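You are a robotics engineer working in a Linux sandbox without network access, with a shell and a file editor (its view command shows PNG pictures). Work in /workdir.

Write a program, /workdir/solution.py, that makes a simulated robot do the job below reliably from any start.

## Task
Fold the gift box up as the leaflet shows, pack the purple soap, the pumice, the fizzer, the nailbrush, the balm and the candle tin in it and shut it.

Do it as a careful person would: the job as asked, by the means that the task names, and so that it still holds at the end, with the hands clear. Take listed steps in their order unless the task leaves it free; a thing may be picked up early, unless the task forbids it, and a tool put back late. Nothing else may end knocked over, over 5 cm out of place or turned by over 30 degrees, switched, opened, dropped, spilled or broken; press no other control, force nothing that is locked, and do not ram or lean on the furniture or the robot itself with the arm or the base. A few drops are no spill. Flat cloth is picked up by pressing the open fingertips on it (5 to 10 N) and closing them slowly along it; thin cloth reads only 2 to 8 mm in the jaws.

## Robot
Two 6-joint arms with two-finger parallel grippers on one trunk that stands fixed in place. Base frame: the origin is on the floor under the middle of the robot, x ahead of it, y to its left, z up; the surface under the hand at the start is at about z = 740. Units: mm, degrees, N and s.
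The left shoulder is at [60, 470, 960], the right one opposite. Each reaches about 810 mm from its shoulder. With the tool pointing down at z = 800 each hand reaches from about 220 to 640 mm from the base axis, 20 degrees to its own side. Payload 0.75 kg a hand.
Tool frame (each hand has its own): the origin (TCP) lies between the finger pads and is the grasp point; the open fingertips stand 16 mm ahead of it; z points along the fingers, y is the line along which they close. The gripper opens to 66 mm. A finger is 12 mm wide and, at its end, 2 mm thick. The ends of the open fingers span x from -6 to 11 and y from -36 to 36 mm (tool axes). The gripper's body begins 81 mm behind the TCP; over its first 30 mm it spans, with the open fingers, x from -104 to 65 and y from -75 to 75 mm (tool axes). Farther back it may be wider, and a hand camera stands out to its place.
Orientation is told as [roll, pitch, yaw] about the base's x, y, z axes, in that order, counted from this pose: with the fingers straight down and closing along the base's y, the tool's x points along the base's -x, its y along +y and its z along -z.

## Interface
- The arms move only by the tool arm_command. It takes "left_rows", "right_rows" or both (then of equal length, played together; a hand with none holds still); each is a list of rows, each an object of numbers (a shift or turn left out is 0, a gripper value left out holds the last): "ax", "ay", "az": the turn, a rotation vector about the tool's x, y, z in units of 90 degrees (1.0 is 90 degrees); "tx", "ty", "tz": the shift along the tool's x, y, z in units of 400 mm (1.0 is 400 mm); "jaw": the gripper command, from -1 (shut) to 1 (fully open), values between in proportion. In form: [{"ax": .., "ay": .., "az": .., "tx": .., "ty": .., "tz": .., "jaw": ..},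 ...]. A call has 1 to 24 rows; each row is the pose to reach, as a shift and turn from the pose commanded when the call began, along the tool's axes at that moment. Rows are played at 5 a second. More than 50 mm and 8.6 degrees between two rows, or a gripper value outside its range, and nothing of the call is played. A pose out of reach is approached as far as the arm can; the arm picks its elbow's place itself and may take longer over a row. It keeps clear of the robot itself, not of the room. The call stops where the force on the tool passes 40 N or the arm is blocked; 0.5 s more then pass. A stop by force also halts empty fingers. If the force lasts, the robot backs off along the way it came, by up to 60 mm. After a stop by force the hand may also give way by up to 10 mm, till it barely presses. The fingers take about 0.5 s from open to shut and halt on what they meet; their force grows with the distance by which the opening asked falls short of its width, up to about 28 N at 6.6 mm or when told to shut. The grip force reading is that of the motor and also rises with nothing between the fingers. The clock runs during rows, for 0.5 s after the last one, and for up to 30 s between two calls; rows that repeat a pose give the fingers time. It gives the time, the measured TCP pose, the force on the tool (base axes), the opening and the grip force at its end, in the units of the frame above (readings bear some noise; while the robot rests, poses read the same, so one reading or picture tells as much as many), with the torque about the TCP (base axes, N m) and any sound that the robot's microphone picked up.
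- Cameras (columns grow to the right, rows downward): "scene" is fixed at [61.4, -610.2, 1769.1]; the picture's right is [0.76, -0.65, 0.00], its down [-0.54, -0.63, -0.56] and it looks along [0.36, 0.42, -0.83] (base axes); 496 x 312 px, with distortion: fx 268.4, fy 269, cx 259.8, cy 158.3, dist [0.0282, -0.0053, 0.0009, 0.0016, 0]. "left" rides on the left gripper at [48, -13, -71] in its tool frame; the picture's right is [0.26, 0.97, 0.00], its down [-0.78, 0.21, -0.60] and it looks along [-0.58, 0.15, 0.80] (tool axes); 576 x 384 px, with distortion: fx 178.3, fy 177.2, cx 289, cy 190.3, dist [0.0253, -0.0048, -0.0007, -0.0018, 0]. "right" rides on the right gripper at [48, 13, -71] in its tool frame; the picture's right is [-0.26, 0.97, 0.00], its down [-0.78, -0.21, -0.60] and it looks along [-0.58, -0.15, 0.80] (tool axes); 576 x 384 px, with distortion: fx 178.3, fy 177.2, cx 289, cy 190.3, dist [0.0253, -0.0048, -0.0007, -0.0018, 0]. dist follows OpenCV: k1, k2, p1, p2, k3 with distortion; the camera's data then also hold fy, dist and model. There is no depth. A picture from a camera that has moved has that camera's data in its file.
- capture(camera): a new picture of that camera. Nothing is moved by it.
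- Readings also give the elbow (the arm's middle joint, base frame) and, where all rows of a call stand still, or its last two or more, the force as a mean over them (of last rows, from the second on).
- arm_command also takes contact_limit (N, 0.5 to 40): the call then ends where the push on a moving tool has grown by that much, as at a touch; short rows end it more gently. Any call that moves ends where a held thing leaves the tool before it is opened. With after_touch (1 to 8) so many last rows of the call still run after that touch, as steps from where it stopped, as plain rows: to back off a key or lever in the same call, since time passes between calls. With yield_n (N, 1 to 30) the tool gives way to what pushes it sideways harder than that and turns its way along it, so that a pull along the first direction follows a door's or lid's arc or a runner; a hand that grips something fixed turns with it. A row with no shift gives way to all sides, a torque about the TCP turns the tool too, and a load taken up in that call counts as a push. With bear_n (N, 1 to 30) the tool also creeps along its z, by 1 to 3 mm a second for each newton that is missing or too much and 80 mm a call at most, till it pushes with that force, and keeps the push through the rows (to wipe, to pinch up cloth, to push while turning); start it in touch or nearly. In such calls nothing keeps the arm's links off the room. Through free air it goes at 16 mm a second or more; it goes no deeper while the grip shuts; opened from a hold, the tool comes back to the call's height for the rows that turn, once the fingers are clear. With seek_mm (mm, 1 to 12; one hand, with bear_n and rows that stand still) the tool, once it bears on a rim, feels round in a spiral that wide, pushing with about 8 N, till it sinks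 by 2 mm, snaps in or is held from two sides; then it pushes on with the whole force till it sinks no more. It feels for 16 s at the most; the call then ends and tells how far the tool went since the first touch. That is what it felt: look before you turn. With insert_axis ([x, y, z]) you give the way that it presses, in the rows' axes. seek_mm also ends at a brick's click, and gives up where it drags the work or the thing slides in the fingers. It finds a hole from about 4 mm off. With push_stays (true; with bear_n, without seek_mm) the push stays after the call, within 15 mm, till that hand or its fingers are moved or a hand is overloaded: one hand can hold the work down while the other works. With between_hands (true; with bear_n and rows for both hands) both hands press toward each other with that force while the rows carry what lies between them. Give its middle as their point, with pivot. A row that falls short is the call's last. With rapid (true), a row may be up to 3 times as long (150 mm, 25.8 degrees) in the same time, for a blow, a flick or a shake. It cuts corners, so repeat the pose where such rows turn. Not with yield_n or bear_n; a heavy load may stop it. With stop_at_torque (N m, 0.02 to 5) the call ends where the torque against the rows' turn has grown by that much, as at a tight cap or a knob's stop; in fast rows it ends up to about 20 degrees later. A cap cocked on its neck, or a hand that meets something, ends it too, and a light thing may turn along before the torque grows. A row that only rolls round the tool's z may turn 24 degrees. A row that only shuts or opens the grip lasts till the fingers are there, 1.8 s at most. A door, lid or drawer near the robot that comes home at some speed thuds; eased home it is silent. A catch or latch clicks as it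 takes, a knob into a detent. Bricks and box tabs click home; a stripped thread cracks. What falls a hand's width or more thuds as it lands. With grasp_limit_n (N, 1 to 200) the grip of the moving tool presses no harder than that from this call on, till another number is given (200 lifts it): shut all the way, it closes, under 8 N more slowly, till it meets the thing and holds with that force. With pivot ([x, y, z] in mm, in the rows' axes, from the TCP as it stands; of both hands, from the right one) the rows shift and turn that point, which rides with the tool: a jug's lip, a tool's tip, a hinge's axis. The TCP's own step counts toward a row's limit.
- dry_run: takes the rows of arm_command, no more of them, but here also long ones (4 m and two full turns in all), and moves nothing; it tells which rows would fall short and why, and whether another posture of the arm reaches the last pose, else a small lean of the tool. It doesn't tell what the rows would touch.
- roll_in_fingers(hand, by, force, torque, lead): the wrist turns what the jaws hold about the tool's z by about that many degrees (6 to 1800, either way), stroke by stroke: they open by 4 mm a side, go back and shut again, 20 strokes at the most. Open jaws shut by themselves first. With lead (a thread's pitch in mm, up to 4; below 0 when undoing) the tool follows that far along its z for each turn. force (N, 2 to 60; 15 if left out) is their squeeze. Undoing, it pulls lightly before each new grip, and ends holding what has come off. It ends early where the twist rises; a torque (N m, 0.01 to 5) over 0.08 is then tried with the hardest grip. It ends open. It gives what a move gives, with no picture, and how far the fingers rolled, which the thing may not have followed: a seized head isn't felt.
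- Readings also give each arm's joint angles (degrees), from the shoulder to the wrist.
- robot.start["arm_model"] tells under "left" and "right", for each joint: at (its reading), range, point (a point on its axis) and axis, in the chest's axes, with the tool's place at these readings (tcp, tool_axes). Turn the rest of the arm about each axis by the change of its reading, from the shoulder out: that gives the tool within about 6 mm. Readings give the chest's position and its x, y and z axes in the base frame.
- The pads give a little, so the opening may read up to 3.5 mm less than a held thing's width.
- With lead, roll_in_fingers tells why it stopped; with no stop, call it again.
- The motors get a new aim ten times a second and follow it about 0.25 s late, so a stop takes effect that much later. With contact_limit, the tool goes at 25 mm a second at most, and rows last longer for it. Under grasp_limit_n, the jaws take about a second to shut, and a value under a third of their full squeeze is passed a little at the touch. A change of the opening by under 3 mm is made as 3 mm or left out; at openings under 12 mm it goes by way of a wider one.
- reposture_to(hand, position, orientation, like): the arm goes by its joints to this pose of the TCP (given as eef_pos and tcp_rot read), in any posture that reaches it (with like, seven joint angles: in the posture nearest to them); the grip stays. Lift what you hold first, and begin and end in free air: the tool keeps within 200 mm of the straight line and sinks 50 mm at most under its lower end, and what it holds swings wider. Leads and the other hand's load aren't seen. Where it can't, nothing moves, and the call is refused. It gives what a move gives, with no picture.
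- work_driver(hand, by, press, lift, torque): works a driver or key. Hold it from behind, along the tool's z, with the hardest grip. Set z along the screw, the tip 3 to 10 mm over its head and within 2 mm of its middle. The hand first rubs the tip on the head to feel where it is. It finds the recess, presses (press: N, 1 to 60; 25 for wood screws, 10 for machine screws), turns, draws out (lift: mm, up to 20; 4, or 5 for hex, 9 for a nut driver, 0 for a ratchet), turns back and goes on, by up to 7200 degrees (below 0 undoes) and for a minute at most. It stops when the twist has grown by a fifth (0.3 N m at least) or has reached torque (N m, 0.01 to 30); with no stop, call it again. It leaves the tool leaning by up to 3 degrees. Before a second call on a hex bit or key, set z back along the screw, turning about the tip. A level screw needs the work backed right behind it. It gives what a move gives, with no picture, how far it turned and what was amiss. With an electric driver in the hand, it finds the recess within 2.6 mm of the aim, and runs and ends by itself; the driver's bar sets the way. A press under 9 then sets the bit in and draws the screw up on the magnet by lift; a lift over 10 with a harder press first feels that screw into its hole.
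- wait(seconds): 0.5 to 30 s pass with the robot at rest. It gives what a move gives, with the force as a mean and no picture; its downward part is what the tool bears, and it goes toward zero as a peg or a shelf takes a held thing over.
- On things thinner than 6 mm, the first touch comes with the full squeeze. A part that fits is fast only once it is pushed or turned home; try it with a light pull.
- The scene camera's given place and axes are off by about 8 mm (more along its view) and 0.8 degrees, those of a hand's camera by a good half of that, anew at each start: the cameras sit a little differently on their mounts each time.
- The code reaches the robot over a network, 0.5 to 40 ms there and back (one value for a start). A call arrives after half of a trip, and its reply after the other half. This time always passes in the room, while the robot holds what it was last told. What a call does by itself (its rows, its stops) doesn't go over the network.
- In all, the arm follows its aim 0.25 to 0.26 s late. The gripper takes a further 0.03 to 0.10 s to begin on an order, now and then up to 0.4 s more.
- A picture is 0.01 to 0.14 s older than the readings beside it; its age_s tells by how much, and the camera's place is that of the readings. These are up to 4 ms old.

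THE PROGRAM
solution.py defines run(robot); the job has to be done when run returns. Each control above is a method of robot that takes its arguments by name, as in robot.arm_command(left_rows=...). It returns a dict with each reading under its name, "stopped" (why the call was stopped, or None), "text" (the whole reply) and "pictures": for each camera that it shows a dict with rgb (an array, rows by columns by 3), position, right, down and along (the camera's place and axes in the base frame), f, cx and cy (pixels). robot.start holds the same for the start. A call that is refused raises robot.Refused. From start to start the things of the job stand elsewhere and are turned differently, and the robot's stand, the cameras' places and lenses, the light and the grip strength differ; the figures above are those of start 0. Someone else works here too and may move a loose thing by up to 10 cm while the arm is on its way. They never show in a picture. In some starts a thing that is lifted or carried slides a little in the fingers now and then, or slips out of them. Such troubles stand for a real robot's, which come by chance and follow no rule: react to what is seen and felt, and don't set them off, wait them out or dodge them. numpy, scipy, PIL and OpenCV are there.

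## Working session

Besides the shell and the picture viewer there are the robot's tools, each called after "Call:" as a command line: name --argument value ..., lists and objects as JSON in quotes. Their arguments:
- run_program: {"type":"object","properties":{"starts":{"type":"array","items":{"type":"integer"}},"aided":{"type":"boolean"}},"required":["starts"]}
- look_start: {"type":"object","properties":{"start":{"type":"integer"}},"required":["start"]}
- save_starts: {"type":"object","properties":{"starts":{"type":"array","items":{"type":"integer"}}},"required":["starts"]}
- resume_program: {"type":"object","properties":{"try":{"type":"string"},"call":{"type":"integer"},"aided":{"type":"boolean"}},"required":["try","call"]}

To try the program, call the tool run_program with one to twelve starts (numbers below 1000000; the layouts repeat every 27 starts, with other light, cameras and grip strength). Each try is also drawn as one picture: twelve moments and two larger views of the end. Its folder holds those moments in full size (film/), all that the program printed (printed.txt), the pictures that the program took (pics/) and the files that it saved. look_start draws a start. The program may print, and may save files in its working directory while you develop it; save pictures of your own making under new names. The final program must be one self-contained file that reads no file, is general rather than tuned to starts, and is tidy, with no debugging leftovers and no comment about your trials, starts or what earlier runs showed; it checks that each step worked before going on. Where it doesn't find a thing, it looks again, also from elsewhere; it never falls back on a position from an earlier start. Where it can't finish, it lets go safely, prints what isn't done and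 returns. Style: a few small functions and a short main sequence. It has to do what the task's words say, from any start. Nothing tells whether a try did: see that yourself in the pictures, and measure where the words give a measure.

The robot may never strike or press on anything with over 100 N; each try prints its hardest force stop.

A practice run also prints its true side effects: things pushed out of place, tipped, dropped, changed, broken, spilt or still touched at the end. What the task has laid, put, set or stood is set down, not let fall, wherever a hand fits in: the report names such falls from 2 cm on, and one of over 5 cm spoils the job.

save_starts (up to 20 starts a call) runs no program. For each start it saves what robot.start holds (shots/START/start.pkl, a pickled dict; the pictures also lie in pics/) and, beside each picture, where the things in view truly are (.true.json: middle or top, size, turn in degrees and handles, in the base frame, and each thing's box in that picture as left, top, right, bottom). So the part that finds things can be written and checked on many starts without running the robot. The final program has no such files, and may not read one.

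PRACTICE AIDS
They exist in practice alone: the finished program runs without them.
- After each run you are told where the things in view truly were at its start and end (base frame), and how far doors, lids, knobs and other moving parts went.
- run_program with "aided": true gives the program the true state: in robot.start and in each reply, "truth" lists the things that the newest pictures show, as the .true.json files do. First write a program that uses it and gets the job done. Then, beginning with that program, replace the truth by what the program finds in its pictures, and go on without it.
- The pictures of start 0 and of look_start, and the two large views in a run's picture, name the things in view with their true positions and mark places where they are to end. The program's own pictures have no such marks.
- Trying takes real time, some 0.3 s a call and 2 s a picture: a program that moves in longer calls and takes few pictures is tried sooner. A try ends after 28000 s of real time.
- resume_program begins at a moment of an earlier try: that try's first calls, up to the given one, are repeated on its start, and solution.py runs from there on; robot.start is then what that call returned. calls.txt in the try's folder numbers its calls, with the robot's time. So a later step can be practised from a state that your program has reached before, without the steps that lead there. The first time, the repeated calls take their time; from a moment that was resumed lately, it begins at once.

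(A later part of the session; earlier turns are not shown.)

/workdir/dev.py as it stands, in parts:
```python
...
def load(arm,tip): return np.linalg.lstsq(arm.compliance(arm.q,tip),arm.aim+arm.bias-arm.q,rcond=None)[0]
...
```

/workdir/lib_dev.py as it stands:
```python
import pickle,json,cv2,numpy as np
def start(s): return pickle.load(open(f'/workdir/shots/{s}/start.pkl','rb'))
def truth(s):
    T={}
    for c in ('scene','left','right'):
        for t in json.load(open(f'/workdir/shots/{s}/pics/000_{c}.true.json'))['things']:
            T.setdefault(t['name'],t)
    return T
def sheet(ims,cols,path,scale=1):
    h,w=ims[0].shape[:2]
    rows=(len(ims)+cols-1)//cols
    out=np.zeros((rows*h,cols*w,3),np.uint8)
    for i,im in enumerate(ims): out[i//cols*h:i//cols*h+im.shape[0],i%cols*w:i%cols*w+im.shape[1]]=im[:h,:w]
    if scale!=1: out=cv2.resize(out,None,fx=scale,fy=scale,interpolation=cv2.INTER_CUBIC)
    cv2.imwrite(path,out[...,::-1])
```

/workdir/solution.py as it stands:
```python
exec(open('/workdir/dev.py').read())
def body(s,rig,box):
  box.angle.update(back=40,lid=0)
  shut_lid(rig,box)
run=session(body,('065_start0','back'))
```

```bash
cd /workdir; cat src/c_box.py src/e_fold.py
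```

```text
# ---------------------------------------------------------------- the box

# Box frame: x across the blank, y toward the lid, z up; the origin is under the middle of the floor.
# A panel has a parent, the middle of its crease, the heading away from that crease, and its outline when flat.
CARD = 3.0


def both_halves(half):
    return half + [(-x, y) for x, y in half[::-1]]


PANELS = {
    "floor": (None, (0, 0), 0, both_halves([(86.5, -91.5), (86.5, 91.5)])),
    "front": ("floor", (0, -91.5), -90, both_halves([(89, -142.5), (86.5, -91.5)])),
    "rim": ("front", (0, -142.5), -90, both_halves([(84.6, -149.4), (84.6, -142.5)])),
    "inner": ("rim", (0, -149.4), -90, both_halves(
        [(31, -199.3), (32, -202.3), (65, -202.3), (66, -199.3), (83, -199.3), (84.6, -149.4)])),
    "back": ("floor", (0, 91.5), 90, both_halves([(86.5, 91.5), (88, 142.5)])),
    "lid": ("back", (0, 142.5), 90, both_halves([(82, 142.5), (82, 315.6)])),
    "flap": ("lid", (0, 315.6), 90, both_halves([(77, 315.6), (66, 358)])),
}
for mark, s in (("+", 1), ("-", -1)):
    WING = [(82, 148.5), (100, 155.5), (110, 167), (118, 180), (124.5, 195), (124.5, 293), (82, 310)]
    EAR = [(90, 88.3), (135.7, 88.3), (135.7, 128), (127, 146.3), (90, 146.3)]
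    PANELS["side" + mark] = ("floor", (86.5 * s, 0), 90 - 90 * s,
                             [(x * s, y) for x, y in [(86.5, -88.3), (137.7, -88.3), (137.7, 88.3), (86.5, 88.3)]])
    PANELS["wing" + mark] = ("lid", (82 * s, 245), 90 - 90 * s, [(x * s, y) for x, y in WING])
    PANELS["back ear" + mark] = ("side" + mark, (113 * s, 88.3), 90, [(x * s, y) for x, y in EAR])
    PANELS["front ear" + mark] = ("side" + mark, (113 * s, -88.3), -90, [(x * s, -y) for x, y in EAR])


def flat_crease(name):
    """A frame on the crease of the flat blank, with x away from the crease."""
    return pose(rz(PANELS[name][2]), (*PANELS[name][1], CARD / 2))


def reach_of(name):
    """How far the middle of a panel's edge is from its crease."""
    return tf(inv(flat_crease(name)), [(x, y, 0) for x, y in PANELS[name][3]])[:, 0].max() - 3 * (name == "inner")


class Box:
    """Where the box lies and how far each crease is bent."""

    def __init__(self, place):
        self.place = place
        self.angle = dict.fromkeys(PANELS, 0.0)

    def altered(self, angles=(), place=None):
        other = Box(self.place if place is None else place)
        other.angle = {**self.angle, **dict(angles)}
        return other

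    def panel(self, name):
        """Carries a point of the flat blank to where it is now."""
        if name == "floor":
            return self.place
        return self.crease(name) @ pose(ry(-self.angle[name])) @ inv(flat_crease(name))

    def crease(self, name):
        return self.panel(PANELS[name][0]) @ flat_crease(name)

    def point(self, x, y, z):
        return tf(self.place, (x, y, z))

    def yaw(self):
        return heading(self.place[:3, 0])


# ---------------------------------------------------------------- folding

TILTS, FLIPS = (-24, -12, 0, 12, 24), (1, -1)


def on_arc(radius, angle, behind=CARD / 2):
    """In a crease's frame, a point just behind a panel that stands at this angle."""
    return ry(-angle) @ [radius, 0, -behind]


def across(box, name, point, along, lean, tilt, flip, tip, skew=0):
    """The pose of a hand set across a crease, with a fingertip at a point of the crease's frame."""
    crease = box.crease(name)
    return tool_at(tf(crease, np.add(point, [0, along, 0])), straddling(heading(-crease[:3, 0]) + skew, lean, tilt, flip), tip)


def pinching(box, name, radius, along, tilt, flip, lead=0):
    """The pose of a hand that holds a panel by its faces; untilted, the fingers point at the crease."""
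    F = box.crease(name) @ pose(ry(-box.angle[name]))
    R = F[:3, :3] @ ry(-lead) @ np.array([[0, 0, -1], [-1, 0, 0], [0, 1, 0]]) @ ry(tilt) @ rz(90 - 90 * flip)
    return tool_at(tf(F, (radius, along, 0)), R)


def lever(rig, box, name, alongs):
    """Prise a flat panel off the table: one finger stands in its crease, the other lifts its edge."""
    width, trim = reach_of(name), 0

    def grip(lean, way):
        return across(box, name, (-6, 0, 0), way[0], lean + trim, *way[1:], fingertip(-way[2], width + 6))

    side, way = choose(rig, lambda side: [
        ([grip(lean, way) for lean in (-3, 24, 48)], 0.4 * abs(way[1]) + 0.05 * abs(way[0]), OPEN, -10, way)
        for way in itertools.product(alongs, TILTS, FLIPS)])
    arm, tip = rig.arms[side], fingertip(-way[2], width + 6)
    rig.travel(jaw={side: OPEN}, **{side: raised(grip(0, way), 120)})
    rig.follow(side, [raised(grip(0, way), 50)], 25)
    for attempt in range(7):
        look(rig, box, side)
        print("   ", name, "set %.1f" % box.angle[name], trim)
        if box.angle[name] > 9:
            return
        level = rig.land(side, grip(-3.5, way), tip, 19, min(OPEN, width + 14))
        outward, before = box.crease(name)[:3, 0], arm.now()
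        rig.follow(side, [(raised(grip(a, way), level), down(19)) for a in np.linspace(-3, -1, 5)], 12, tip, width - 14, 13)
        lean = 0
        while lean < 48 and arm.width > width - 8:
            rig.follow(side, [(raised(grip(a, way), level), down(19) - 5 * outward) for a in lean + np.linspace(0, 12, 8)], 12, tip)
            lean += 12
        drift = (tf(arm.now(), fingertip()) - tf(before, fingertip())) @ outward
        note(name, "lean", lean, "w", arm.width, "drift %.1f" % drift)
        rig.follow(side, [raised(grip(lean - 8, way), level + 3), raised(grip(0, way), 50)], 12, tip, OPEN, 200)
        trim += 1.5 * np.sign(drift) * (lean <= 12)
    raise Trouble("the %s would not come up" % name)


def fold_ways(box, name, alongs):
    """Ways to take a prised-up panel: where along it, the hand's tilt, which finger is behind, how deep."""
    depth = np.clip(reach_of(name) * np.sin(np.radians(box.angle[name])), 0, 22)
    return list(itertools.product(alongs, TILTS, FLIPS, [depth]))


def gripping(box, name, angle, way):
    """The upright hand that shuts on a panel at this angle, with the outer finger behind its edge."""
    width, (along, tilt, flip, depth) = reach_of(name), way
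    gap = min(depth / np.tan(np.radians(angle)), width * np.cos(np.radians(angle)))
    return across(box, name, on_arc(width, angle, 0) - [0, 0, depth], along, 0, tilt, flip, fingertip(flip, gap + CARD))


def gape(box, name):
    return OPEN if box.angle[name] < 65 else 34


def astride(box, name, way):
    """The upright, open hand with a panel between its fingers."""
    point = on_arc(reach_of(name), box.angle[name], 0) + [12, 0, -way[3]]
    return across(box, name, point, way[0], 0, *way[1:3], fingertip(way[2], gape(box, name)))


def leaning(box, name, lean, way, front=0):
    """The hand that holds a panel by its faces and leans it over, with the front wall raised so far."""
    point = on_arc(reach_of(name) - way[3], 90 + lean - np.clip(lean, 0, 6) - front, 0)
    return across(box.altered({"front": front}) if front else box, name, point, way[0], lean, *way[1:3], fingertip())


def stand_up(rig, box, side, name, way):
    """Shut the fingers on a prised-up panel while rising, so that it stands up between them."""
    angle, tip, level = box.angle[name], fingertip(-way[2], OPEN), 0
    if angle < 25:
        level = rig.land(side, astride(box, name, way), tip, 0)
    else:
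        rig.follow(side, [astride(box, name, way)])
    angles = np.degrees(np.arctan2(1, np.linspace(1 / np.tan(np.radians(angle)), 0, int(abs(90 - angle) / 8) + 3)))
    path = [raised(gripping(box, name, a, way), level + lift) for a, lift in zip(angles, np.linspace(1, 10, len(angles)))]
    rig.follow(side, path[:1] * 2 + path, tip=tip, jaw=[0], limit=22)
    rig.follow(side, path[-1:] * 2 + [raised(path[-1], -6)], limit=200)
    peek(rig, side); tell(rig, "rise", side, fingertip(), box.crease(name))
    return level


def ironing(box, name, angle, way):
    """The shut, leaning hand that rests on a panel's edge with the back of a finger."""
    return across(box, name, on_arc(reach_of(name), angle), way[0], 48, *way[1:3], np.array([3.4, -8 * way[2], 2]))


def iron(rig, box, name, alongs, end, press):
    """Press a standing panel far over by its edge: the push is nearly straight down, so the box stays put."""
    side, way = choose(rig, lambda side: [
        ([ironing(box, name, a, way) for a in (box.angle[name], end)], 0.4 * abs(way[1]) + 0.1 * abs(way[0]), 0, -10, way)
        for way in itertools.product(alongs, TILTS, FLIPS)])
    rig.travel(jaw={side: 0}, **{side: raised(ironing(box, name, box.angle[name], way), 60)})
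    rig.follow(side, [raised(ironing(box, name, box.angle[name], way), 25)], 25)
    look(rig, box, side)
    start, inward, tip = box.angle[name], -box.crease(name)[:3, 0], np.array([3.4, -8 * way[2], 2])
    rig.follow(side, [raised(ironing(box, name, start, way), 6), (ironing(box, name, start, way), down(5) + inward)] + [
        (ironing(box, name, a, way), down(np.interp(a, [105, 135], [17, press])) + inward * np.interp(a, [100, 130], [5, 0]))
        for a in np.linspace(start, end, 14)], 12, tip)
    rig.wait(3)
    peek(rig, side); tell(rig, "ironed", side, tip, box.crease(name))
    rig.follow(side, [ironing(box, name, a, way) for a in np.linspace(end, 90, 5)] + [raised(ironing(box, name, 90, way), 30)])
    look(rig, box, side)
    tell(rig, "done")


def fold(rig, box, name, alongs):
    """Take a prised-up panel by its faces, lean it over and iron it down, so that it springs back to upright."""
    side, way = choose(rig, lambda side: [
        ([astride(box, name, way), leaning(box, name, 52, way)],
         0.4 * abs(way[1]) + 0.05 * abs(way[0]), OPEN, -20, way) for way in fold_ways(box, name, alongs)])
    rig.travel(jaw={side: gape(box, name)}, **{side: raised(astride(box, name, way), 110)})
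    rig.follow(side, [raised(astride(box, name, way), 50)], 25)
    look(rig, box, side)
    level = stand_up(rig, box, side, name, way)
    rig.follow(side, [raised(leaning(box, name, a, way), level + 4 - a / 13) for a in np.linspace(0, 52, 6)])
    rig.wait(2)
    peek(rig, side); tell(rig, "leant", side, fingertip(), box.crease(name))
    rig.follow(side, [raised(leaning(box, name, a, way), level) for a in np.linspace(52, -5, 6)])
    rig.follow(side, [leaning(box, name, -5, way)] * 3 + [raised(leaning(box, name, -5, way), 55)], 25, jaw=[30])
    look(rig, box, side)
    tell(rig, "up")


def take_places(rig, box, options, spots, jaw, floor=50, press=20):
    """One hand comes to press the card down at one of the spots, the other over the start of its work."""
    def holds(hand):
        return [([tool_at(box.point(*spot, CARD), R)], cost, 0, floor, (spot, R))
                for spot in spots for R, cost in natural_turns(hand, box.point(*spot, 0))]

    side, (start, way), (spot, R) = choose_pair(rig, options, holds)
    holder, hold = OTHER[side], tool_at(box.point(*spot, CARD / 2), R)
    lift = TABLE + 120 - min(tf(T, fingertip())[2] for T in (start, hold))
    rig.travel(jaw={side: jaw, holder: 0}, **{side: raised(start, lift), holder: raised(hold, lift)})
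    rig.move(**{side: rig.arms[side].line([raised(start, 50)], 25), holder: rig.arms[holder].line([raised(hold, 50)], 25)})
    rig.land(holder, hold, fingertip(), press)
    look(rig, box, side)
    print("   ", side, way if not hasattr(way, "shape") else "", spot)
    return side, way


def let_go(rig, box, side):
    rig.follow(OTHER[side], [rig.arms[OTHER[side]].goal()])
    rig.rise()
    look(rig, box, side)
    tell(rig, "done")


def carry(rig, box, name, alongs, target):
    """Move the box along the table by one of its walls."""
    def grips(way):
        return [leaning(box.altered(place=between(box.place, target, f)), name, 0, way) for f in np.linspace(0, 1, 5)]

    side, way = choose(rig, lambda side: [
        ([astride(box, name, way)] + grips(way)[::2], 0.4 * abs(way[1]) + 0.1 * abs(way[0]), 40, 50, way)
        for way in fold_ways(box, name, alongs)])
    rig.travel(jaw={side: gape(box, name)}, **{side: raised(astride(box, name, way), 110)})
    rig.follow(side, [raised(astride(box, name, way), 50)], 25)
    look(rig, box, side)
    level = stand_up(rig, box, side, name, way)
    path = [raised(T, level) for T in grips(way)]
    rig.follow(side, [raised(T, 2) for T in path] + path[-1:])
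    box.place = target
    rig.follow(side, [raised(leaning(box, name, 0, way), level)] * 3, jaw=[gape(box, name)])
    rig.follow(side, [raised(rig.arms[side].goal(), 50)], 25)
    look(rig, box, side)
    tell(rig, "carried")


def fold_ear(rig, box, name, spots, end=152):
    """Pinch an ear from above and twist it round while the other hand keeps the blank from turning."""
    wall, up = PANELS[name][0], np.sign(box.crease(name)[2, 1])

    def grip(angle, flip, stand=87):
        return pinching(box.altered({name: angle, wall: stand}), name, 44, 6 * up, 90 * up, flip, 3 * (angle > box.angle[name]))

    def options(hand):
        paths = {flip: [grip(a, flip) for a in np.linspace(box.angle[name], end, 6)] for flip in FLIPS}
        return [(poses, 0, 10, 60, (poses[0], flip)) for flip, poses in paths.items()]

    side, flip = take_places(rig, box, options, spots, 36, 60, 12)
    start = box.angle[name]
    rig.follow(side, [grip(start, flip, box.angle[wall])])
    rig.follow(side, [grip(start, flip, box.angle[wall])], jaw=0)
    for angles in np.split(np.linspace(start, end, 12), 2):
        rig.follow(side, [grip(a, flip) for a in angles])
        peek(rig, side)
        tell(rig, "ear", side, fingertip(), box.crease(name))
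    rig.wait(4)
    rig.follow(side, [grip(a, flip) for a in np.linspace(end, 88, 6)])
    rig.follow(side, [grip(88, flip)], jaw=24)
    let_go(rig, box, side)


def scooping(box, angle, way):
    """The open hand, leaning outward, whose outer finger is behind the front wall."""
    radius, lean = np.interp(angle, [15, 45], [44, 38]), np.interp(angle, [15, 60], [-52, -60])
    return across(box, "front", on_arc(radius, angle, 2), 0, lean, *way[1:3], fingertip(way[2], OPEN))


def tucking(box, total, way):
    """The pose and the opening with one finger behind the front wall and one on the inner wall, rolled so far."""
    front, rim, radius, height = (np.interp(total, [140, 180, 230, 270], values) for values in (
        [83, 80, 83, 90], [0, 6, 25, 80], [32, 33, 33, 33], [37, 34, 26, 20]))
    inner = on_arc(51, front, 0) + on_arc(6.9, front + rim, 0) + on_arc(radius, total, 2)
    outer = on_arc(height, front, 2)
    width = np.linalg.norm(inner - outer) - 1
    return across(box, "front", outer, 0, -heading((inner - outer)[::2] * [-1, 1]), *way[1:3], fingertip(way[2], width)), width


def lift_front(rig, box, side, way):
    level = stand_up(rig, box, side, "inner", way)
    rig.follow(side, [(raised(leaning(box, "inner", a, way), level), down(4)) for a in np.linspace(0, 34, 4)])
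    rig.wait(3)
    peek(rig, side); tell(rig, "leant", side, fingertip(), box.crease("front"))
    rig.follow(side, [raised(leaning(box, "inner", 34 - a / 9, way, a), level) for a in np.linspace(0, 62, 8)], 6)
    rig.wait(2)
    peek(rig, side); tell(rig, "lifted", side, fingertip(), box.crease("front"))
    rig.follow(side, [raised(leaning(box, "inner", 5, way, 30), level)])
    rig.follow(side, [raised(leaning(box, "inner", 5, way, 30), level)] * 3, jaw=[OPEN])
    peek(rig, side); tell(rig, "let go", side, fingertip(), box.crease("front"))
    return level


def tuck_front(rig, box, side, way, level):
    crease = box.crease("front")[:3, :3]
    for angles in np.split(np.linspace(12, 88, 12), 2):
        rig.follow(side, [(raised(scooping(box, a, way), level), crease @ on_arc(0, a, -4.5 * (a > 20))) for a in angles], 8)
        peek(rig, side); tell(rig, "scoop", side, fingertip(way[2], OPEN), box.crease("front"))
    force = crease @ [-3, 0, -2]
    rig.follow(side, [(raised(tucking(box, 140, way)[0], level), force)] * 4, jaw=[OPEN, tucking(box, 140, way)[1]])
    for totals in np.split(np.linspace(144, 270, 20), 5):
        poses, widths = zip(*[tucking(box, t, way) for t in totals])
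        force = crease @ [-np.interp(totals[-1], [190, 270], [2, 6]), 0, -3]
        rig.follow(side, [(raised(T, level), force) for T in poses], 5, jaw=[rig.arms[side].jaw, *widths])
        peek(rig, side); tell(rig, "tuck %.0f" % totals[-1], side, fingertip(), box.crease("front"))
    rig.follow(side, [(raised(poses[-1], level), force)] * 6, jaw=[0])
    peek(rig, side); tell(rig, "squeezed", side, fingertip(), box.crease("front"))
    rig.follow(side, [(raised(poses[-1], level - 4), force + down(12))], 2)
    peek(rig, side); tell(rig, "pressed", side, fingertip(), box.crease("front"))
    rig.follow(side, [raised(poses[-1], level)] * 3, jaw=[30])


def roll_front(rig, box):
    """Raise the front wall by the inner wall, then tuck that down behind the ears until its tabs click in."""
    side, way = take_places(rig, box, lambda hand: [
        ([leaning(box, "inner", 34, way), leaning(box, "inner", 27, way, 62), scooping(box, 25, way), tucking(box, 268, way)[0]],
         0.4 * abs(way[1]), 30, 10, (astride(box, "inner", way), way))
        for way in fold_ways(box, "inner", [0])], [(0, 35), (0, 55)], OPEN)
    level = lift_front(rig, box, side, way)
    rig.robot.keep["loc"] = side, way, level
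    rig.robot.mark("lifted")
    tuck_front(rig, box, side, way, level)
    let_go(rig, box, side)


def shutting(box, total, way):
    """The shut hand behind the lid, when back wall and lid together are folded so far."""
    swing, roll = way
    back = min(total, 90)
    along, under, lean = (np.interp(total, [17, 50, 90, 180], values) for values in (
        [302, 293, 282, 272], [16, 6, 3, 2], [60, 62, 48, 22]))
    point = tf(box.altered({"back": back, "lid": total - back}).panel("lid"), (0, along, -under))
    return tool_at(point, rz(box.yaw() - 90 + swing) @ ry(-lean) @ DOWN @ rz(roll))


def shutting_ways(box, totals):
    return [([shutting(box, a, way) for a in totals], 0.2 * abs(way[0]), 0, 8, way)
            for way in itertools.product((-30, 0, 30), range(0, 360, 90))]


def raise_back(rig, box):
    """Lift the lid by one of its wings, then push it upright from behind, which folds the back wall up."""
    def grip(angle, way):
        name, tilt, flip = way
        back = np.sign(box.crease(name)[:3, 1] @ box.place[:3, 1])
        return pinching(box.altered({"back": angle, "lid": 0}), name, 24, -28 * back, tilt * back, flip)

    side, way = take_places(rig, box, lambda hand: [
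        ([grip(a, way) for a in (0, 30, 60)], 0, 30, 10, (grip(0, way), way))
        for way in itertools.product(("wing+", "wing-"), (20, 32, 44), FLIPS)], [(0, -10), (-30, -10), (30, -10)], 30, 62, 16)
    rig.follow(side, [grip(0, way)])
    rig.follow(side, [grip(0, way)], jaw=0)
    rig.follow(side, [grip(a, way) for a in np.linspace(0, 60, 8)], 15)
    rig.wait(2)
    peek(rig, side); tell(rig, "back", side, fingertip(), box.place)
    rig.follow(side, [grip(a, way) for a in np.linspace(60, 32, 4)], 15)
    rig.follow(side, [grip(32, way)] * 2 + [grip(32, way) @ pose(p=(0, 0, -110))], 25, jaw=[30])
    look(rig, box, side)
    tell(rig, "let go")
    push_back(rig, box, side)


def push_back(rig, box, side):
    start = box.angle["back"]
    way = ranked(rig, side, shutting_ways(box, (start, 60, 94)))[0][4]
    behind = pose(p=45 * box.place[:3, 1]) @ shutting(box, start, way)
    rig.move(jaw={side: 0}, **{side: rig.arms[side].swing([rig.arms[side].solve(raised(behind, 130))])})
    rig.follow(side, [behind], 30)
    rig.follow(side, [shutting(box, a, way) for a in np.linspace(start, 94, 8)], 15)
    rig.wait(3)
    peek(rig, OTHER[side]); tell(rig, "pushed", side, fingertip(), box.place)
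    rig.follow(side, [shutting(box, a, way) for a in np.linspace(94, 38, 5)] + [pose(p=45 * box.place[:3, 1]) @ shutting(box, 38, way)], 20)
    let_go(rig, box, side)


def fronting(box, way, y, z):
    """The shut hand that points at the box from in front of it."""
    return across(box, "front", (-91.5 - y, 0, z - CARD / 2), way[0], -55, *way[1:3], fingertip())


def shut_lid(rig, box):
    start = box.angle["back"] + box.angle["lid"]
    side, way, guide = choose_pair(
        rig, lambda hand: shutting_ways(box, (start, 90, 135, 168)),
        lambda hand: [([fronting(box, way, -84, 55), fronting(box, way, -72, 64)], 0.3 * abs(way[1]), 0, 15, way)
                      for way in itertools.product([0], TILTS, FLIPS)])
    helper = OTHER[side]
    print(side, way, guide)
    rig.travel(jaw={side: 0, helper: 0}, **{side: pose(p=50 * box.place[:3, 1]) @ shutting(box, start, way),
                                            helper: fronting(box, guide, -84, 105)})
    rig.follow(helper, [fronting(box, guide, -84, 63), (fronting(box, guide, -84, 55), down(12))])
    rig.follow(side, [shutting(box, a, way) for a in np.linspace(start, 140, 10)], 18)
    peek(rig, helper); tell(rig, "140", side, fingertip(), box.place)
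    rig.follow(helper, [fronting(box, guide, -84, 58), fronting(box, guide, -108, 80)])
    rig.follow(side, [shutting(box, a, way) for a in (150, 161)])
    peek(rig, helper); tell(rig, "161", side, fingertip(), box.place)
    rig.follow(helper, [fronting(box, guide, -72, 80)], 6)
    peek(rig, helper); tell(rig, "push", helper, fingertip(), box.place)
    rig.move(**{side: rig.arms[side].line([shutting(box, 171, way)], 4), helper: rig.arms[helper].line([fronting(box, guide, -75, 64)], 3)})
    peek(rig, helper); tell(rig, "171", helper, fingertip(), box.place)
    rig.robot.keep["loc"] = side, way, guide
    rig.robot.mark("nearly")
    rig.follow(helper, [fronting(box, guide, -125, 75)])
    for force in (3, 12):
        rig.follow(side, [(shutting(box, 180, way), down(force))], 5)
        peek(rig, helper); tell(rig, "press", side, fingertip(), box.place)
    rig.follow(side, [raised(shutting(box, 180, way), 60)], 8)
    rig.wait(2)
    peek(rig, helper); tell(rig, "free", side, fingertip(), box.place)
```

```bash
cd /workdir; cat dev.py fake.py tr.py vw.py
```

```text
"""dev harness: loads src/*.py into one namespace, logs, gives truth"""
import glob,pickle,sys,time,copy,traceback
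import numpy as np
np.set_printoptions(precision=1,suppress=True,linewidth=190)
def note(*a): print('    .',*a)
for f in sorted(glob.glob('/workdir/src/*.py')): exec(compile(open(f).read(),f,'exec'))
NAMES={'front wall':'front','wall top':'rim','inner wall':'inner','back wall':'back','lid':'lid','lid flap':'flap'}
for a,m in (('left','-'),('right','+')):
    NAMES.update({a+' side':'side'+m,a+' lid wing':'wing'+m,a+' back ear':'back ear'+m,a+' front ear':'front ear'+m})
class Spy:
    """wraps robot: counts calls, keeps truth, states and pictures"""
    def __init__(s,robot):
        s._r=robot;s.start=robot.start;s.Refused=getattr(robot,'Refused',Exception);s.n=0;s.states={};s.log=[];s.things={};s.ang={};s.fresh=set();s.keep={};s.trace=[];s.clock=0;s.take(robot.start)
    def take(s,r):
        if 'clock' in r: s.clock=r['clock']
        if r.get('truth'):
            s.fresh=set()
            for t in r['truth']:
                n=t['name'].replace('gift box ','');s.things[n]=t
                if n in NAMES: s.ang[NAMES[n]]=t['now'];s.fresh.add(NAMES[n])
        for l in r.get('text','').split('\n'):
            if any(w in l.lower() for w in ('sound','heard','click','microph','thud')): print('    !',s.n,l[:150])
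    def __getattr__(s,name):
        def call(**kw):
            s.states[s.n]=s.dump()
            r=getattr(s._r,name)(**kw);s.n+=1;s.take(r)
            if 'clock' in r: s.trace.append((s.n,name,[k[:-5] for k in kw if k.endswith('_rows')],s.states[s.n-1],{k:v for k,v in r.items() if k not in('pictures','truth')},dict(s.ang),s.things.get('gift box')))
            if name=='capture':
                rig=s.keep['rig'];c=kw['camera']
                s.log.append(dict(cam=c,pic=r['pictures'][c],call=s.n,tag='',read={k:v for k,v in rig.reply.items() if k not in('pictures','truth')},truth=r.get('truth'),ang=dict(s.ang),fresh=set(s.fresh),things=dict(s.things),state=s.states[s.n-1]))
            return r
        return call
    def dump(s): return pickle.dumps({k:({a:dict(x.__dict__) for a,x in v.arms.items()} if k=='rig' else getattr(v,'__dict__',v)) for k,v in s.keep.items()})
    def mark(s,tag):
        s.states[tag]=(s.n,s.dump(),dict(s.ang))
        print('== MARK',tag,'call',s.n,'t=%.0f'%s.clock)
    def resume(s,run,tag):
        st=pickle.load(open('/workdir/runs/%s/states.pkl'%run,'rb'))
        if isinstance(tag,int):
            tr=pickle.load(open('/workdir/runs/%s/trace.pkl'%run,'rb'));t=[t for t in tr if t[0]<=tag][-1];st[tag]=(tag,t[3],t[5])
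        s.n,b,ang=st[tag];s.ang={**ang,**s.ang};d=pickle.loads(b)
        s.states={k:v for k,v in st.items() if isinstance(k,str) and v[0]<=s.n}
        for a,x in d.pop('rig').items(): s.keep['rig'].arms[a].__dict__.update({'adrift':False,**x})
        for k,v in d.items():
            if hasattr(s.keep.get(k),'__dict__'): s.keep[k].__dict__.update(v)
            else: s.keep[k]=v
    def save(s):
        pickle.dump({k:v for k,v in s.states.items() if isinstance(k,str)},open('states.pkl','wb'));pickle.dump(s.log,open('log.pkl','wb'));pickle.dump(s.trace,open('trace.pkl','wb'))
def calib0(rig):
    L,R=rig.arms['left'],rig.arms['right']
    L.offset=np.array([.2,.2,-.6,-.6,-.1,-2]);L.flex=np.array([0,0,.2,-.3,-.2,0]);R.offset=np.array([-1.5,-.1,-.9,4.2,-.4,-1.8]);R.flex=np.array([0,0,.5,-.3,.1,0])
def true_box(rig,box):
    s=rig.robot
    if 'gift box' in s.things: b=s.things['gift box'];box.place=on_table(*b['centre'][:2],b['yaw'])
    box.angle.update(s.ang)
def load(arm,tip): return np.linalg.lstsq(arm.compliance(arm.q,tip),arm.aim+arm.bias-arm.q,rcond=None)[0]
def tell(rig,tag,side=None,tip=None,frame=None):
    s=rig.robot;b=s.things.get('gift box',{})
    o='%d %s %s %s%s '%(s.n,tag,b.get('centre',[0,0])[:2],b.get('yaw'),' tilt%s'%b['tilt'] if b.get('tilt') else '')+' '.join('%s=%.0f'%(k.replace('front ear','fe').replace('back ear','be').replace('side','s'),v) for k,v in s.ang.items() if abs(v)>.6 and k in s.fresh)
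    if side:
        a=rig.arms[side];F=frame if frame is not None else np.eye(4)
        o+=' | p%s e%s L%s F%.0f w%.1f'%(tf(inv(F)@a.now(),tip).round(0),F[:3,:3].T@(tf(a.now(),tip)-tf(a.goal(),tip)),F[:3,:3].T@load(a,tip),np.linalg.norm(rig.reply[rig.name[side]+'_ft_force']),a.width)
    print(o)
def peek(rig,side): rig.robot.capture(camera=rig.name[side])
def look(rig,box,side): peek(rig,side);true_box(rig,box)
def begin(robot,resume=None):
    s=Spy(robot);rig=Rig(s);box=Box(np.eye(4));s.keep.update(rig=rig,box=box);calib0(rig)
    if resume: s.resume(*resume);rig.read(s.start)
    if not resume: true_box(rig,box)
    return s,rig,box
def session(body,resume=None):
    def run(robot):
        s,rig,box=begin(robot,resume)
        try: body(s,rig,box)
        except Exception: print(traceback.format_exc()[-500:])
        s.save()
    return run
"""offline run of solution.py on a robot that goes where it is told"""
import os,sys;os.makedirs('/tmp/fk',exist_ok=True);os.chdir('/tmp/fk');sys.path.insert(0,'/workdir')
from lib_dev import start,truth
src=open('/workdir/solution.py').read();exec(src)
class Fake:
    class Refused(Exception): pass
    def __init__(s,n):
        s.start=dict(start(n));s.start['truth']=list(truth(n).values());s.T={k:pose(Rotation.from_euler('xyz',s.start[k+'_tcp_rot'],degrees=True).as_matrix()@DOWN,s.start[k+'_eef_pos']) for k in SIGN};s.w={k:66 for k in SIGN};s.t=0;s.n=0
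    def rep(s):
        r=dict(clock=s.t,stopped=None,text='',pictures=s.start['pictures'])
        for k,T in s.T.items(): r.update({k+'_eef_pos':T[:3,3],k+'_tcp_rot':Rotation.from_matrix(T[:3,:3]@DOWN).as_euler('xyz',degrees=True),k+'_joint angles':np.insert(ik(k,T),2,0),k+'_width':s.w[k],k+'_finger_force':0,k+'_ft_force':ZERO})
        return r
    def arm_command(s,**kw):
        s.n+=1;T0=dict(s.T);n=max(len(kw.get(k+'_rows',[])) for k in SIGN);s.t+=n*.2+.5
        for i in range(n):
            for k in SIGN:
                if k+'_rows' not in kw: continue
                r=kw[k+'_rows'][i];T=T0[k]@twist(np.array([r[a] for a in('tx','ty','tz','ax','ay','az')])*np.repeat([400,90],3));d=untwist(inv(s.T[k])@T)
                if np.linalg.norm(d[:3])>50 or np.linalg.norm(d[3:])>8.6: print('LONG ROW',s.n,i,k,d)
                s.T[k]=T;s.w[k]=(r['jaw']+1)*33
                P=tf(T,hand_points(s.w[k]))
                if np.maximum(P[:,0]-178,P[:,2]-835).min()<0: print('ROBOT',s.n,i,k)
                if np.minimum(P[:,0]-670,250-abs(P[:,1])).max()>0: print('LEAFLET',s.n,i,k)
            g=cKDTree(tf(s.T['left'],hand_points(s.w['left']))).query(tf(s.T['right'],hand_points(s.w['right'])))[0].min()
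            if g<18: print('GAP',s.n,i,round(g))
        return s.rep()
    def reposture_to(s,hand,position,orientation,like): s.n+=1;s.t+=1;s.T[hand]=pose(Rotation.from_euler('xyz',orientation,degrees=True).as_matrix()@DOWN,position);return s.rep()
    def wait(s,seconds): s.t+=seconds;s.n+=1;return s.rep()
    def capture(s,camera): s.n+=1;return s.rep()
def tell(*a,**k): pass
def true_box(rig,box):
    b=rig.robot.things["gift box"]
    if box.place[2,3]==0: box.place=on_table(*b["centre"][:2],b["yaw"])
_begin=begin
def begin(robot,resume=None):
    s,rig,box=_begin(robot,resume)
    for k,a in rig.arms.items(): robot.T[k]=a.told;robot.w[k]=a.jaw
    return s,rig,box
_lever,_fold,_look=lever,fold,look
def lever(rig,box,name,*a):
    global look
    n=[0]
    def look(rig,box,side):
        n[0]+=1
        if n[0]>1: box.angle[name]=20
    _lever(rig,box,name,*a);look=_look
def fold(rig,box,name,*a): _fold(rig,box,name,*a);box.angle[name]=77
_iron=iron
def iron(rig,box,name,*a): _iron(rig,box,name,*a);box.angle[name]=88
_rb=raise_back
def raise_back(rig,box): box.angle['back']=32;_rb(rig,box);box.angle['back']=52
_pb=push_back
def push_back(rig,box,side): box.angle['back']=17;_pb(rig,box,side);box.angle['back']=44
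_carry=carry
def carry(rig,box,name,*a): _carry(rig,box,name,*a);box.angle[name]=max(46,box.angle[name])
t0=time.time();f=Fake(int(sys.argv[1]) if len(sys.argv)>1 else 0);run(f);print('robot time',f.t,'cpu',time.time()-t0)
exec(open('/workdir/dev.py').read())
run=sorted(glob.glob('runs/*'))[-1] if sys.argv[1]=='-' else glob.glob('runs/%s*'%sys.argv[1])[0]
lo,hi=map(int,sys.argv[2:4])
class R: pass
for n,name,sides,st,r,ang,b in pickle.load(open(run+'/trace.pkl','rb')):
    if not lo<=n<=hi: continue
    d=pickle.loads(st);x=R();x.start=r;mir=d.get('mirrored',False);g=Rig(x,mir);B=on_table(*b['centre'][:2],b['yaw']) if b else np.eye(4)
    for k in (sides or SIGN):
        k=g.name[k];a=g.arms[k];q,w=a.q,a.width;a.__dict__.update(d['rig'][k]);a.q=q;t=fingertip()
        print(n,'%.0fs'%r['clock'],k[0],'p',tf(inv(B)@a.now(),t),'e',B[:3,:3].T@(tf(a.now(),t)-tf(a.goal(),t)),'L',B[:3,:3].T@load(a,t),'F',np.round(r[g.name[k]+'_ft_force']),'w',w,'dq',a.aim+a.bias-a.q,r['stopped'] or '')
import sys,glob
from lib_dev import *
run=sorted(glob.glob('runs/*'))[-1] if sys.argv[1]=='-' else glob.glob('runs/%s*'%sys.argv[1])[0]
L=pickle.load(open(run+'/log.pkl','rb'));ix=eval(sys.argv[2]) if len(sys.argv)>2 and sys.argv[2]!='-' else range(len(L));ims=[]
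for i in ix:
    e=L[i];im=e['pic']['rgb'];im=cv2.rotate(im,cv2.ROTATE_180) if e['cam']!='scene' else cv2.resize(im,(576,384))
    im=(255*(im/255.)**.8).astype(np.uint8);cv2.putText(im,'%d %s c%d %s'%(i%len(L),e['cam'],e['call'],e['tag']),(5,378),0,.6,(255,255,0),1);ims.append(im)
sheet(ims,int(sys.argv[3]) if len(sys.argv)>3 else 3,'v/a.png',float(sys.argv[4]) if len(sys.argv)>4 else 0.85)
```

```bash
cd /workdir; tail -30 runs/066_start0/printed.txt; ls runs/066_start0 runs/066_start0/*/ | head -60; python3 - <<'E'
import pickle
L=pickle.load(open('/workdir/runs/066_start0/log.pkl','rb'))
for e in L[-3:]:
    print(e['call'],e['cam'])
    for t in e['truth']: print('  ',t)
E
```

```text
    . left gap 16 room 30 30
left (0, 270) (0, 0, 1)
429 140 [408.0, -5.0] 0.0 back=90 wing-=91 s-=90 lid=46 wing+=91 flap=94 rim=91 front=91 s+=90 | p[  2.  -6. 143.] e[2.  2.4 1.2] L[ 0.6 -1.6 -1.9] F8 w0.0
432 161 [408.0, -5.0] -1.0 back=90 wing-=91 s-=89 lid=68 wing+=91 flap=94 rim=91 front=89 s+=90 | p[  1. -31. 100.] e[1.1 0.9 1.4] L[ 0.7 -1.3 -1.3] F10 w0.0
434 push [408.0, -5.0] -1.0 wing-=91 s-=89 lid=68 wing+=91 flap=107 inner=88 rim=91 front=89 s+=89 | p[ -0. -73.  77.] e[-0.1 -1.1 -3.4] L[-3.1 -3.4  3.6] F7 w0.0
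436 171 [408.0, -3.0] -1.0 wing-=91 lid=78 wing+=91 flap=104 inner=88 rim=91 front=89 s+=89 | p[ -1. -75.  62.] e[-0.8 -0.2 -2.4] L[-2.3 -3.   2.8] F2 w0.0
== MARK nearly call 436 t=812
439 press [408.0, -2.0] -1.0 wing-=91 s-=89 lid=90 wing+=91 flap=94 rim=91 front=89 s+=89 | p[ -1. -35.  51.] e[-0.5  2.9 -5.3] L[ 0.4 -0.8 -0.6] F11 w0.0
441 press [408.0, -2.0] -1.0 wing-=91 s-=89 lid=92 wing+=91 flap=94 rim=91 front=89 s+=89 | p[ -2. -33.  46.] e[ -1.9   4.8 -10.2] L[ 0.6 -1.  -7.6] F12 w0.0
444 free [408.0, -6.0] -1.0 back=84 wing-=91 s-=89 lid=69 wing+=91 flap=94 rim=91 front=89 s+=89 | p[  1. -38. 118.] e[1.4 0.  2. ] L[ 0.2 -0.6 -0.3] F4 w0.0
runs/066_start0:
calls.txt
film
film.png
log.pkl
pics
printed.txt
solution.py
states.pkl
trace.pkl

runs/066_start0/film/:
00_762s.png
01_762s.png
02_762s.png
03_803s.png
04_803s.png
05_803s.png
06_803s.png
07_803s.png
08_803s.png
09_821s.png
10_821s.png
11_821s.png

runs/066_start0/pics/:
485_left.json
485_left.png
493_right.json
493_right.png
496_right.json
496_right.png
498_right.json
498_right.png
500_right.json
500_right.png
503_right.json
503_right.png
505_right.json
505_right.png
508_right.json
508_right.png
439 right
   {'name': 'gift box', 'centre': [408.0, -2.0, 741.0], 'size': [173.0, 183.0, 3.0], 'yaw': -1.0, 'tilt': 0, 'foot_top_z': [740.0, 743.0]}
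   {'name': 'purple soap', 'centre': [550.0, 255.0, 750.0], 'size': [62.0, 44.0, 20.0], 'yaw': 81.0, 'tilt': 0, 'foot_top_z': [740.0, 760.0]}
   {'name': 'gift box inside', 'top': [408.0, -1.0, 743.0], 'size': [146.0, 146.0], 'yaw': -1.0}
   {'name': 'pumice', 'centre': [572.0, 496.0, 750.0], 'size': [66.0, 42.0, 21.0], 'yaw': 145.0, 'tilt': 0, 'foot_top_z': [740.0, 761.0]}
   {'name': 'fizzer', 'centre': [681.0, -171.0, 749.0], 'size': [44.0, 44.0, 19.0], 'yaw': 29.0, 'tilt': 0, 'foot_top_z': [740.0, 759.0]}
   {'name': 'nailbrush', 'centre': [674.0, -369.0, 751.0], 'size': [72.0, 30.0, 23.0], 'yaw': 100.0, 'tilt': 0, 'foot_top_z': [740.0, 763.0]}
   {'name': 'balm', 'centre': [423.0, 543.0, 749.0], 'size': [40.0, 40.0, 19.0], 'yaw': 128.0, 'tilt': 0, 'foot_top_z': [740.0, 759.0]}
   {'name': 'candle tin', 'centre': [529.0, -372.0, 749.0], 'size': [50.0, 50.0, 19.0], 'yaw': -107.0, 'tilt': 0, 'foot_top_z': [740.0, 759.0]}
   {'name': 'gift box lid', 'centre': [408.0, 2.0, 792.0], 'moves': 'turns', 'axis': [1.0, -0.01, 0.0], 'pivot': [409.0, 89.0, 792.0], 'now': 89.8, 'shut_open': [90.0, 0.0]}
   {'name': 'gift box wall top', 'centre': [407.0, -91.0, 792.0], 'moves': 'turns', 'axis': [-1.0, 0.01, 0.0], 'pivot': [407.0, -94.0, 792.0], 'now': 91.1, 'shut_open': [90.0, 0.0]}
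   {'name': 'gift box lid flap', 'centre': [407.0, -82.0, 771.0], 'handles': [[407.0, -81.0, 757.0]], 'moves': 'turns', 'axis': [1.0, -0.01, 0.0], 'pivot': [407.0, -84.0, 792.0], 'now': 94.2, 'shut_open': [90.0, 0.0]}
   {'name': 'gift box front wall', 'centre': [407.0, -94.0, 767.0], 'moves': 'turns', 'axis': [-1.0, 0.01, 0.0], 'pivot': [407.0, -94.0, 741.0], 'now': 89.4, 'shut_open': [90.0, 0.0]}
   {'name': 'gift box right lid wing', 'centre': [490.0, -2.0, 772.0], 'handles': [[490.0, -14.0, 757.0]], 'moves': 'turns', 'axis': [0.01, 1.0, 0.0], 'pivot': [490.0, 1.0, 792.0], 'now': 90.7, 'shut_open': [90.0, 0.0]}
   {'name': 'gift box right side', 'centre': [495.0, -3.0, 767.0], 'moves': 'turns', 'axis': [-0.01, -1.0, 0.0], 'pivot': [495.0, -3.0, 741.0], 'now': 89.4, 'shut_open': [90.0, 0.0]}
   {'name': 'gift box left lid wing', 'centre': [326.0, 0.0, 772.0], 'handles': [[327.0, -12.0, 757.0]], 'moves': 'turns', 'axis': [-0.01, -1.0, 0.0], 'pivot': [326.0, 3.0, 792.0], 'now': 90.8, 'shut_open': [90.0, 0.0]}
   {'name': 'gift box left side', 'centre': [321.0, -1.0, 767.0], 'moves': 'turns', 'axis': [0.01, 1.0, 0.0], 'pivot': [322.0, -1.0, 741.0], 'now': 89.4, 'shut_open': [90.0, 0.0]}
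441 right
   {'name': 'gift box', 'centre': [408.0, -2.0, 741.0], 'size': [173.0, 183.0, 3.0], 'yaw': -1.0, 'tilt': 0, 'foot_top_z': [740.0, 743.0]}
   {'name': 'purple soap', 'centre': [550.0, 255.0, 750.0], 'size': [62.0, 44.0, 20.0], 'yaw': 81.0, 'tilt': 0, 'foot_top_z': [740.0, 760.0]}
   {'name': 'gift box inside', 'top': [408.0, 0.0, 743.0], 'size': [146.0, 146.0], 'yaw': -1.0}
   {'name': 'pumice', 'centre': [572.0, 496.0, 750.0], 'size': [66.0, 42.0, 21.0], 'yaw': 145.0, 'tilt': 0, 'foot_top_z': [740.0, 761.0]}
   {'name': 'fizzer', 'centre': [681.0, -171.0, 749.0], 'size': [44.0, 44.0, 19.0], 'yaw': 29.0, 'tilt': 0, 'foot_top_z': [740.0, 759.0]}
   {'name': 'nailbrush', 'centre': [674.0, -369.0, 751.0], 'size': [72.0, 30.0, 23.0], 'yaw': 100.0, 'tilt': 0, 'foot_top_z': [740.0, 763.0]}
   {'name': 'balm', 'centre': [423.0, 543.0, 749.0], 'size': [40.0, 40.0, 19.0], 'yaw': 128.0, 'tilt': 0, 'foot_top_z': [740.0, 759.0]}
   {'name': 'candle tin', 'centre': [529.0, -372.0, 749.0], 'size': [50.0, 50.0, 19.0], 'yaw': -107.0, 'tilt': 0, 'foot_top_z': [740.0, 759.0]}
   {'name': 'gift box lid', 'centre': [408.0, 3.0, 789.0], 'moves': 'turns', 'axis': [1.0, -0.01, 0.0], 'pivot': [409.0, 89.0, 792.0], 'now': 91.9, 'shut_open': [90.0, 0.0]}
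   {'name': 'gift box wall top', 'centre': [407.0, -90.0, 792.0], 'moves': 'turns', 'axis': [-1.0, 0.01, 0.0], 'pivot': [407.0, -94.0, 792.0], 'now': 91.1, 'shut_open': [90.0, 0.0]}
   {'name': 'gift box lid flap', 'centre': [407.0, -81.0, 765.0], 'handles': [[407.0, -80.0, 751.0]], 'moves': 'turns', 'axis': [1.0, -0.01, 0.0], 'pivot': [407.0, -83.0, 786.0], 'now': 94.0, 'shut_open': [90.0, 0.0]}
   {'name': 'gift box front wall', 'centre': [407.0, -94.0, 767.0], 'moves': 'turns', 'axis': [-1.0, 0.01, 0.0], 'pivot': [407.0, -93.0, 741.0], 'now': 89.4, 'shut_open': [90.0, 0.0]}
   {'name': 'gift box right lid wing', 'centre': [490.0, -1.0, 769.0], 'handles': [[489.0, -12.0, 754.0]], 'moves': 'turns', 'axis': [0.01, 1.0, 0.04], 'pivot': [490.0, 2.0, 789.0], 'now': 90.7, 'shut_open': [90.0, 0.0]}
   {'name': 'gift box right side', 'centre': [495.0, -3.0, 767.0], 'moves': 'turns', 'axis': [-0.01, -1.0, 0.0], 'pivot': [494.0, -3.0, 741.0], 'now': 89.4, 'shut_open': [90.0, 0.0]}
   {'name': 'gift box left lid wing', 'centre': [326.0, 1.0, 769.0], 'handles': [[326.0, -10.0, 754.0]], 'moves': 'turns', 'axis': [-0.01, -1.0, -0.04], 'pivot': [326.0, 4.0, 789.0], 'now': 90.8, 'shut_open': [90.0, 0.0]}
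   {'name': 'gift box left side', 'centre': [321.0, -1.0, 767.0], 'moves': 'turns', 'axis': [0.01, 1.0, 0.0], 'pivot': [321.0, -1.0, 741.0], 'now': 89.4, 'shut_open': [90.0, 0.0]}
444 right
   {'name': 'gift box', 'centre': [408.0, -6.0, 741.0], 'size': [173.0, 183.0, 3.0], 'yaw': -1.0, 'tilt': 0, 'foot_top_z': [740.0, 743.0]}
   {'name': 'purple soap', 'centre': [550.0, 255.0, 750.0], 'size': [62.0, 44.0, 20.0], 'yaw': 81.0, 'tilt': 0, 'foot_top_z': [740.0, 760.0]}
   {'name': 'gift box inside', 'top': [408.0, -4.0, 743.0], 'size': [146.0, 146.0], 'yaw': -1.0}
   {'name': 'pumice', 'centre': [572.0, 496.0, 750.0], 'size': [66.0, 42.0, 21.0], 'yaw': 145.0, 'tilt': 0, 'foot_top_z': [740.0, 761.0]}
   {'name': 'fizzer', 'centre': [681.0, -171.0, 749.0], 'size': [44.0, 44.0, 19.0], 'yaw': 29.0, 'tilt': 0, 'foot_top_z': [740.0, 759.0]}
   {'name': 'nailbrush', 'centre': [674.0, -369.0, 751.0], 'size': [72.0, 30.0, 23.0], 'yaw': 100.0, 'tilt': 0, 'foot_top_z': [740.0, 763.0]}
   {'name': 'candle tin', 'centre': [529.0, -372.0, 749.0], 'size': [50.0, 50.0, 19.0], 'yaw': -107.0, 'tilt': 0, 'foot_top_z': [740.0, 759.0]}
   {'name': 'gift box lid flap', 'centre': [408.0, -72.0, 851.0], 'handles': [[407.0, -77.0, 838.0]], 'moves': 'turns', 'axis': [1.0, -0.01, 0.0], 'pivot': [408.0, -64.0, 870.0], 'now': 94.0, 'shut_open': [90.0, 0.0]}
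   {'name': 'gift box wall top', 'centre': [407.0, -94.0, 792.0], 'moves': 'turns', 'axis': [-1.0, 0.01, 0.0], 'pivot': [407.0, -98.0, 792.0], 'now': 91.1, 'shut_open': [90.0, 0.0]}
   {'name': 'gift box lid', 'centre': [409.0, 14.0, 831.0], 'moves': 'turns', 'axis': [1.0, -0.01, 0.0], 'pivot': [409.0, 91.0, 792.0], 'now': 68.8, 'shut_open': [90.0, 0.0]}
   {'name': 'gift box front wall', 'centre': [407.0, -97.0, 767.0], 'moves': 'turns', 'axis': [-1.0, 0.01, 0.0], 'pivot': [407.0, -97.0, 741.0], 'now': 89.4, 'shut_open': [90.0, 0.0]}
   {'name': 'gift box right lid wing', 'centre': [490.0, 1.0, 815.0], 'handles': [[490.0, -17.0, 807.0]], 'moves': 'turns', 'axis': [0.01, 0.89, -0.45], 'pivot': [491.0, 13.0, 831.0], 'now': 90.7, 'shut_open': [90.0, 0.0]}
   {'name': 'gift box left lid wing', 'centre': [327.0, 2.0, 815.0], 'handles': [[327.0, -15.0, 807.0]], 'moves': 'turns', 'axis': [-0.01, -0.89, 0.45], 'pivot': [327.0, 14.0, 831.0], 'now': 90.8, 'shut_open': [90.0, 0.0]}
   {'name': 'gift box right side', 'centre': [495.0, -7.0, 767.0], 'moves': 'turns', 'axis': [-0.01, -1.0, 0.0], 'pivot': [495.0, -7.0, 741.0], 'now': 89.4, 'shut_open': [90.0, 0.0]}
   {'name': 'gift box left side', 'centre': [322.0, -5.0, 767.0], 'moves': 'turns', 'axis': [0.01, 1.0, 0.0], 'pivot': [322.0, -5.0, 741.0], 'now': 89.4, 'shut_open': [90.0, 0.0]}
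   {'name': 'gift box back wall', 'centre': [409.0, 88.0, 767.0], 'moves': 'turns', 'axis': [1.0, -0.01, 0.0], 'pivot': [409.0, 86.0, 741.0], 'now': 84.5, 'shut_open': [90.0, 0.0]}
```

```bash
cd /workdir; python3 vw.py 066 - 3 0.85
```

```text
(no output)
```

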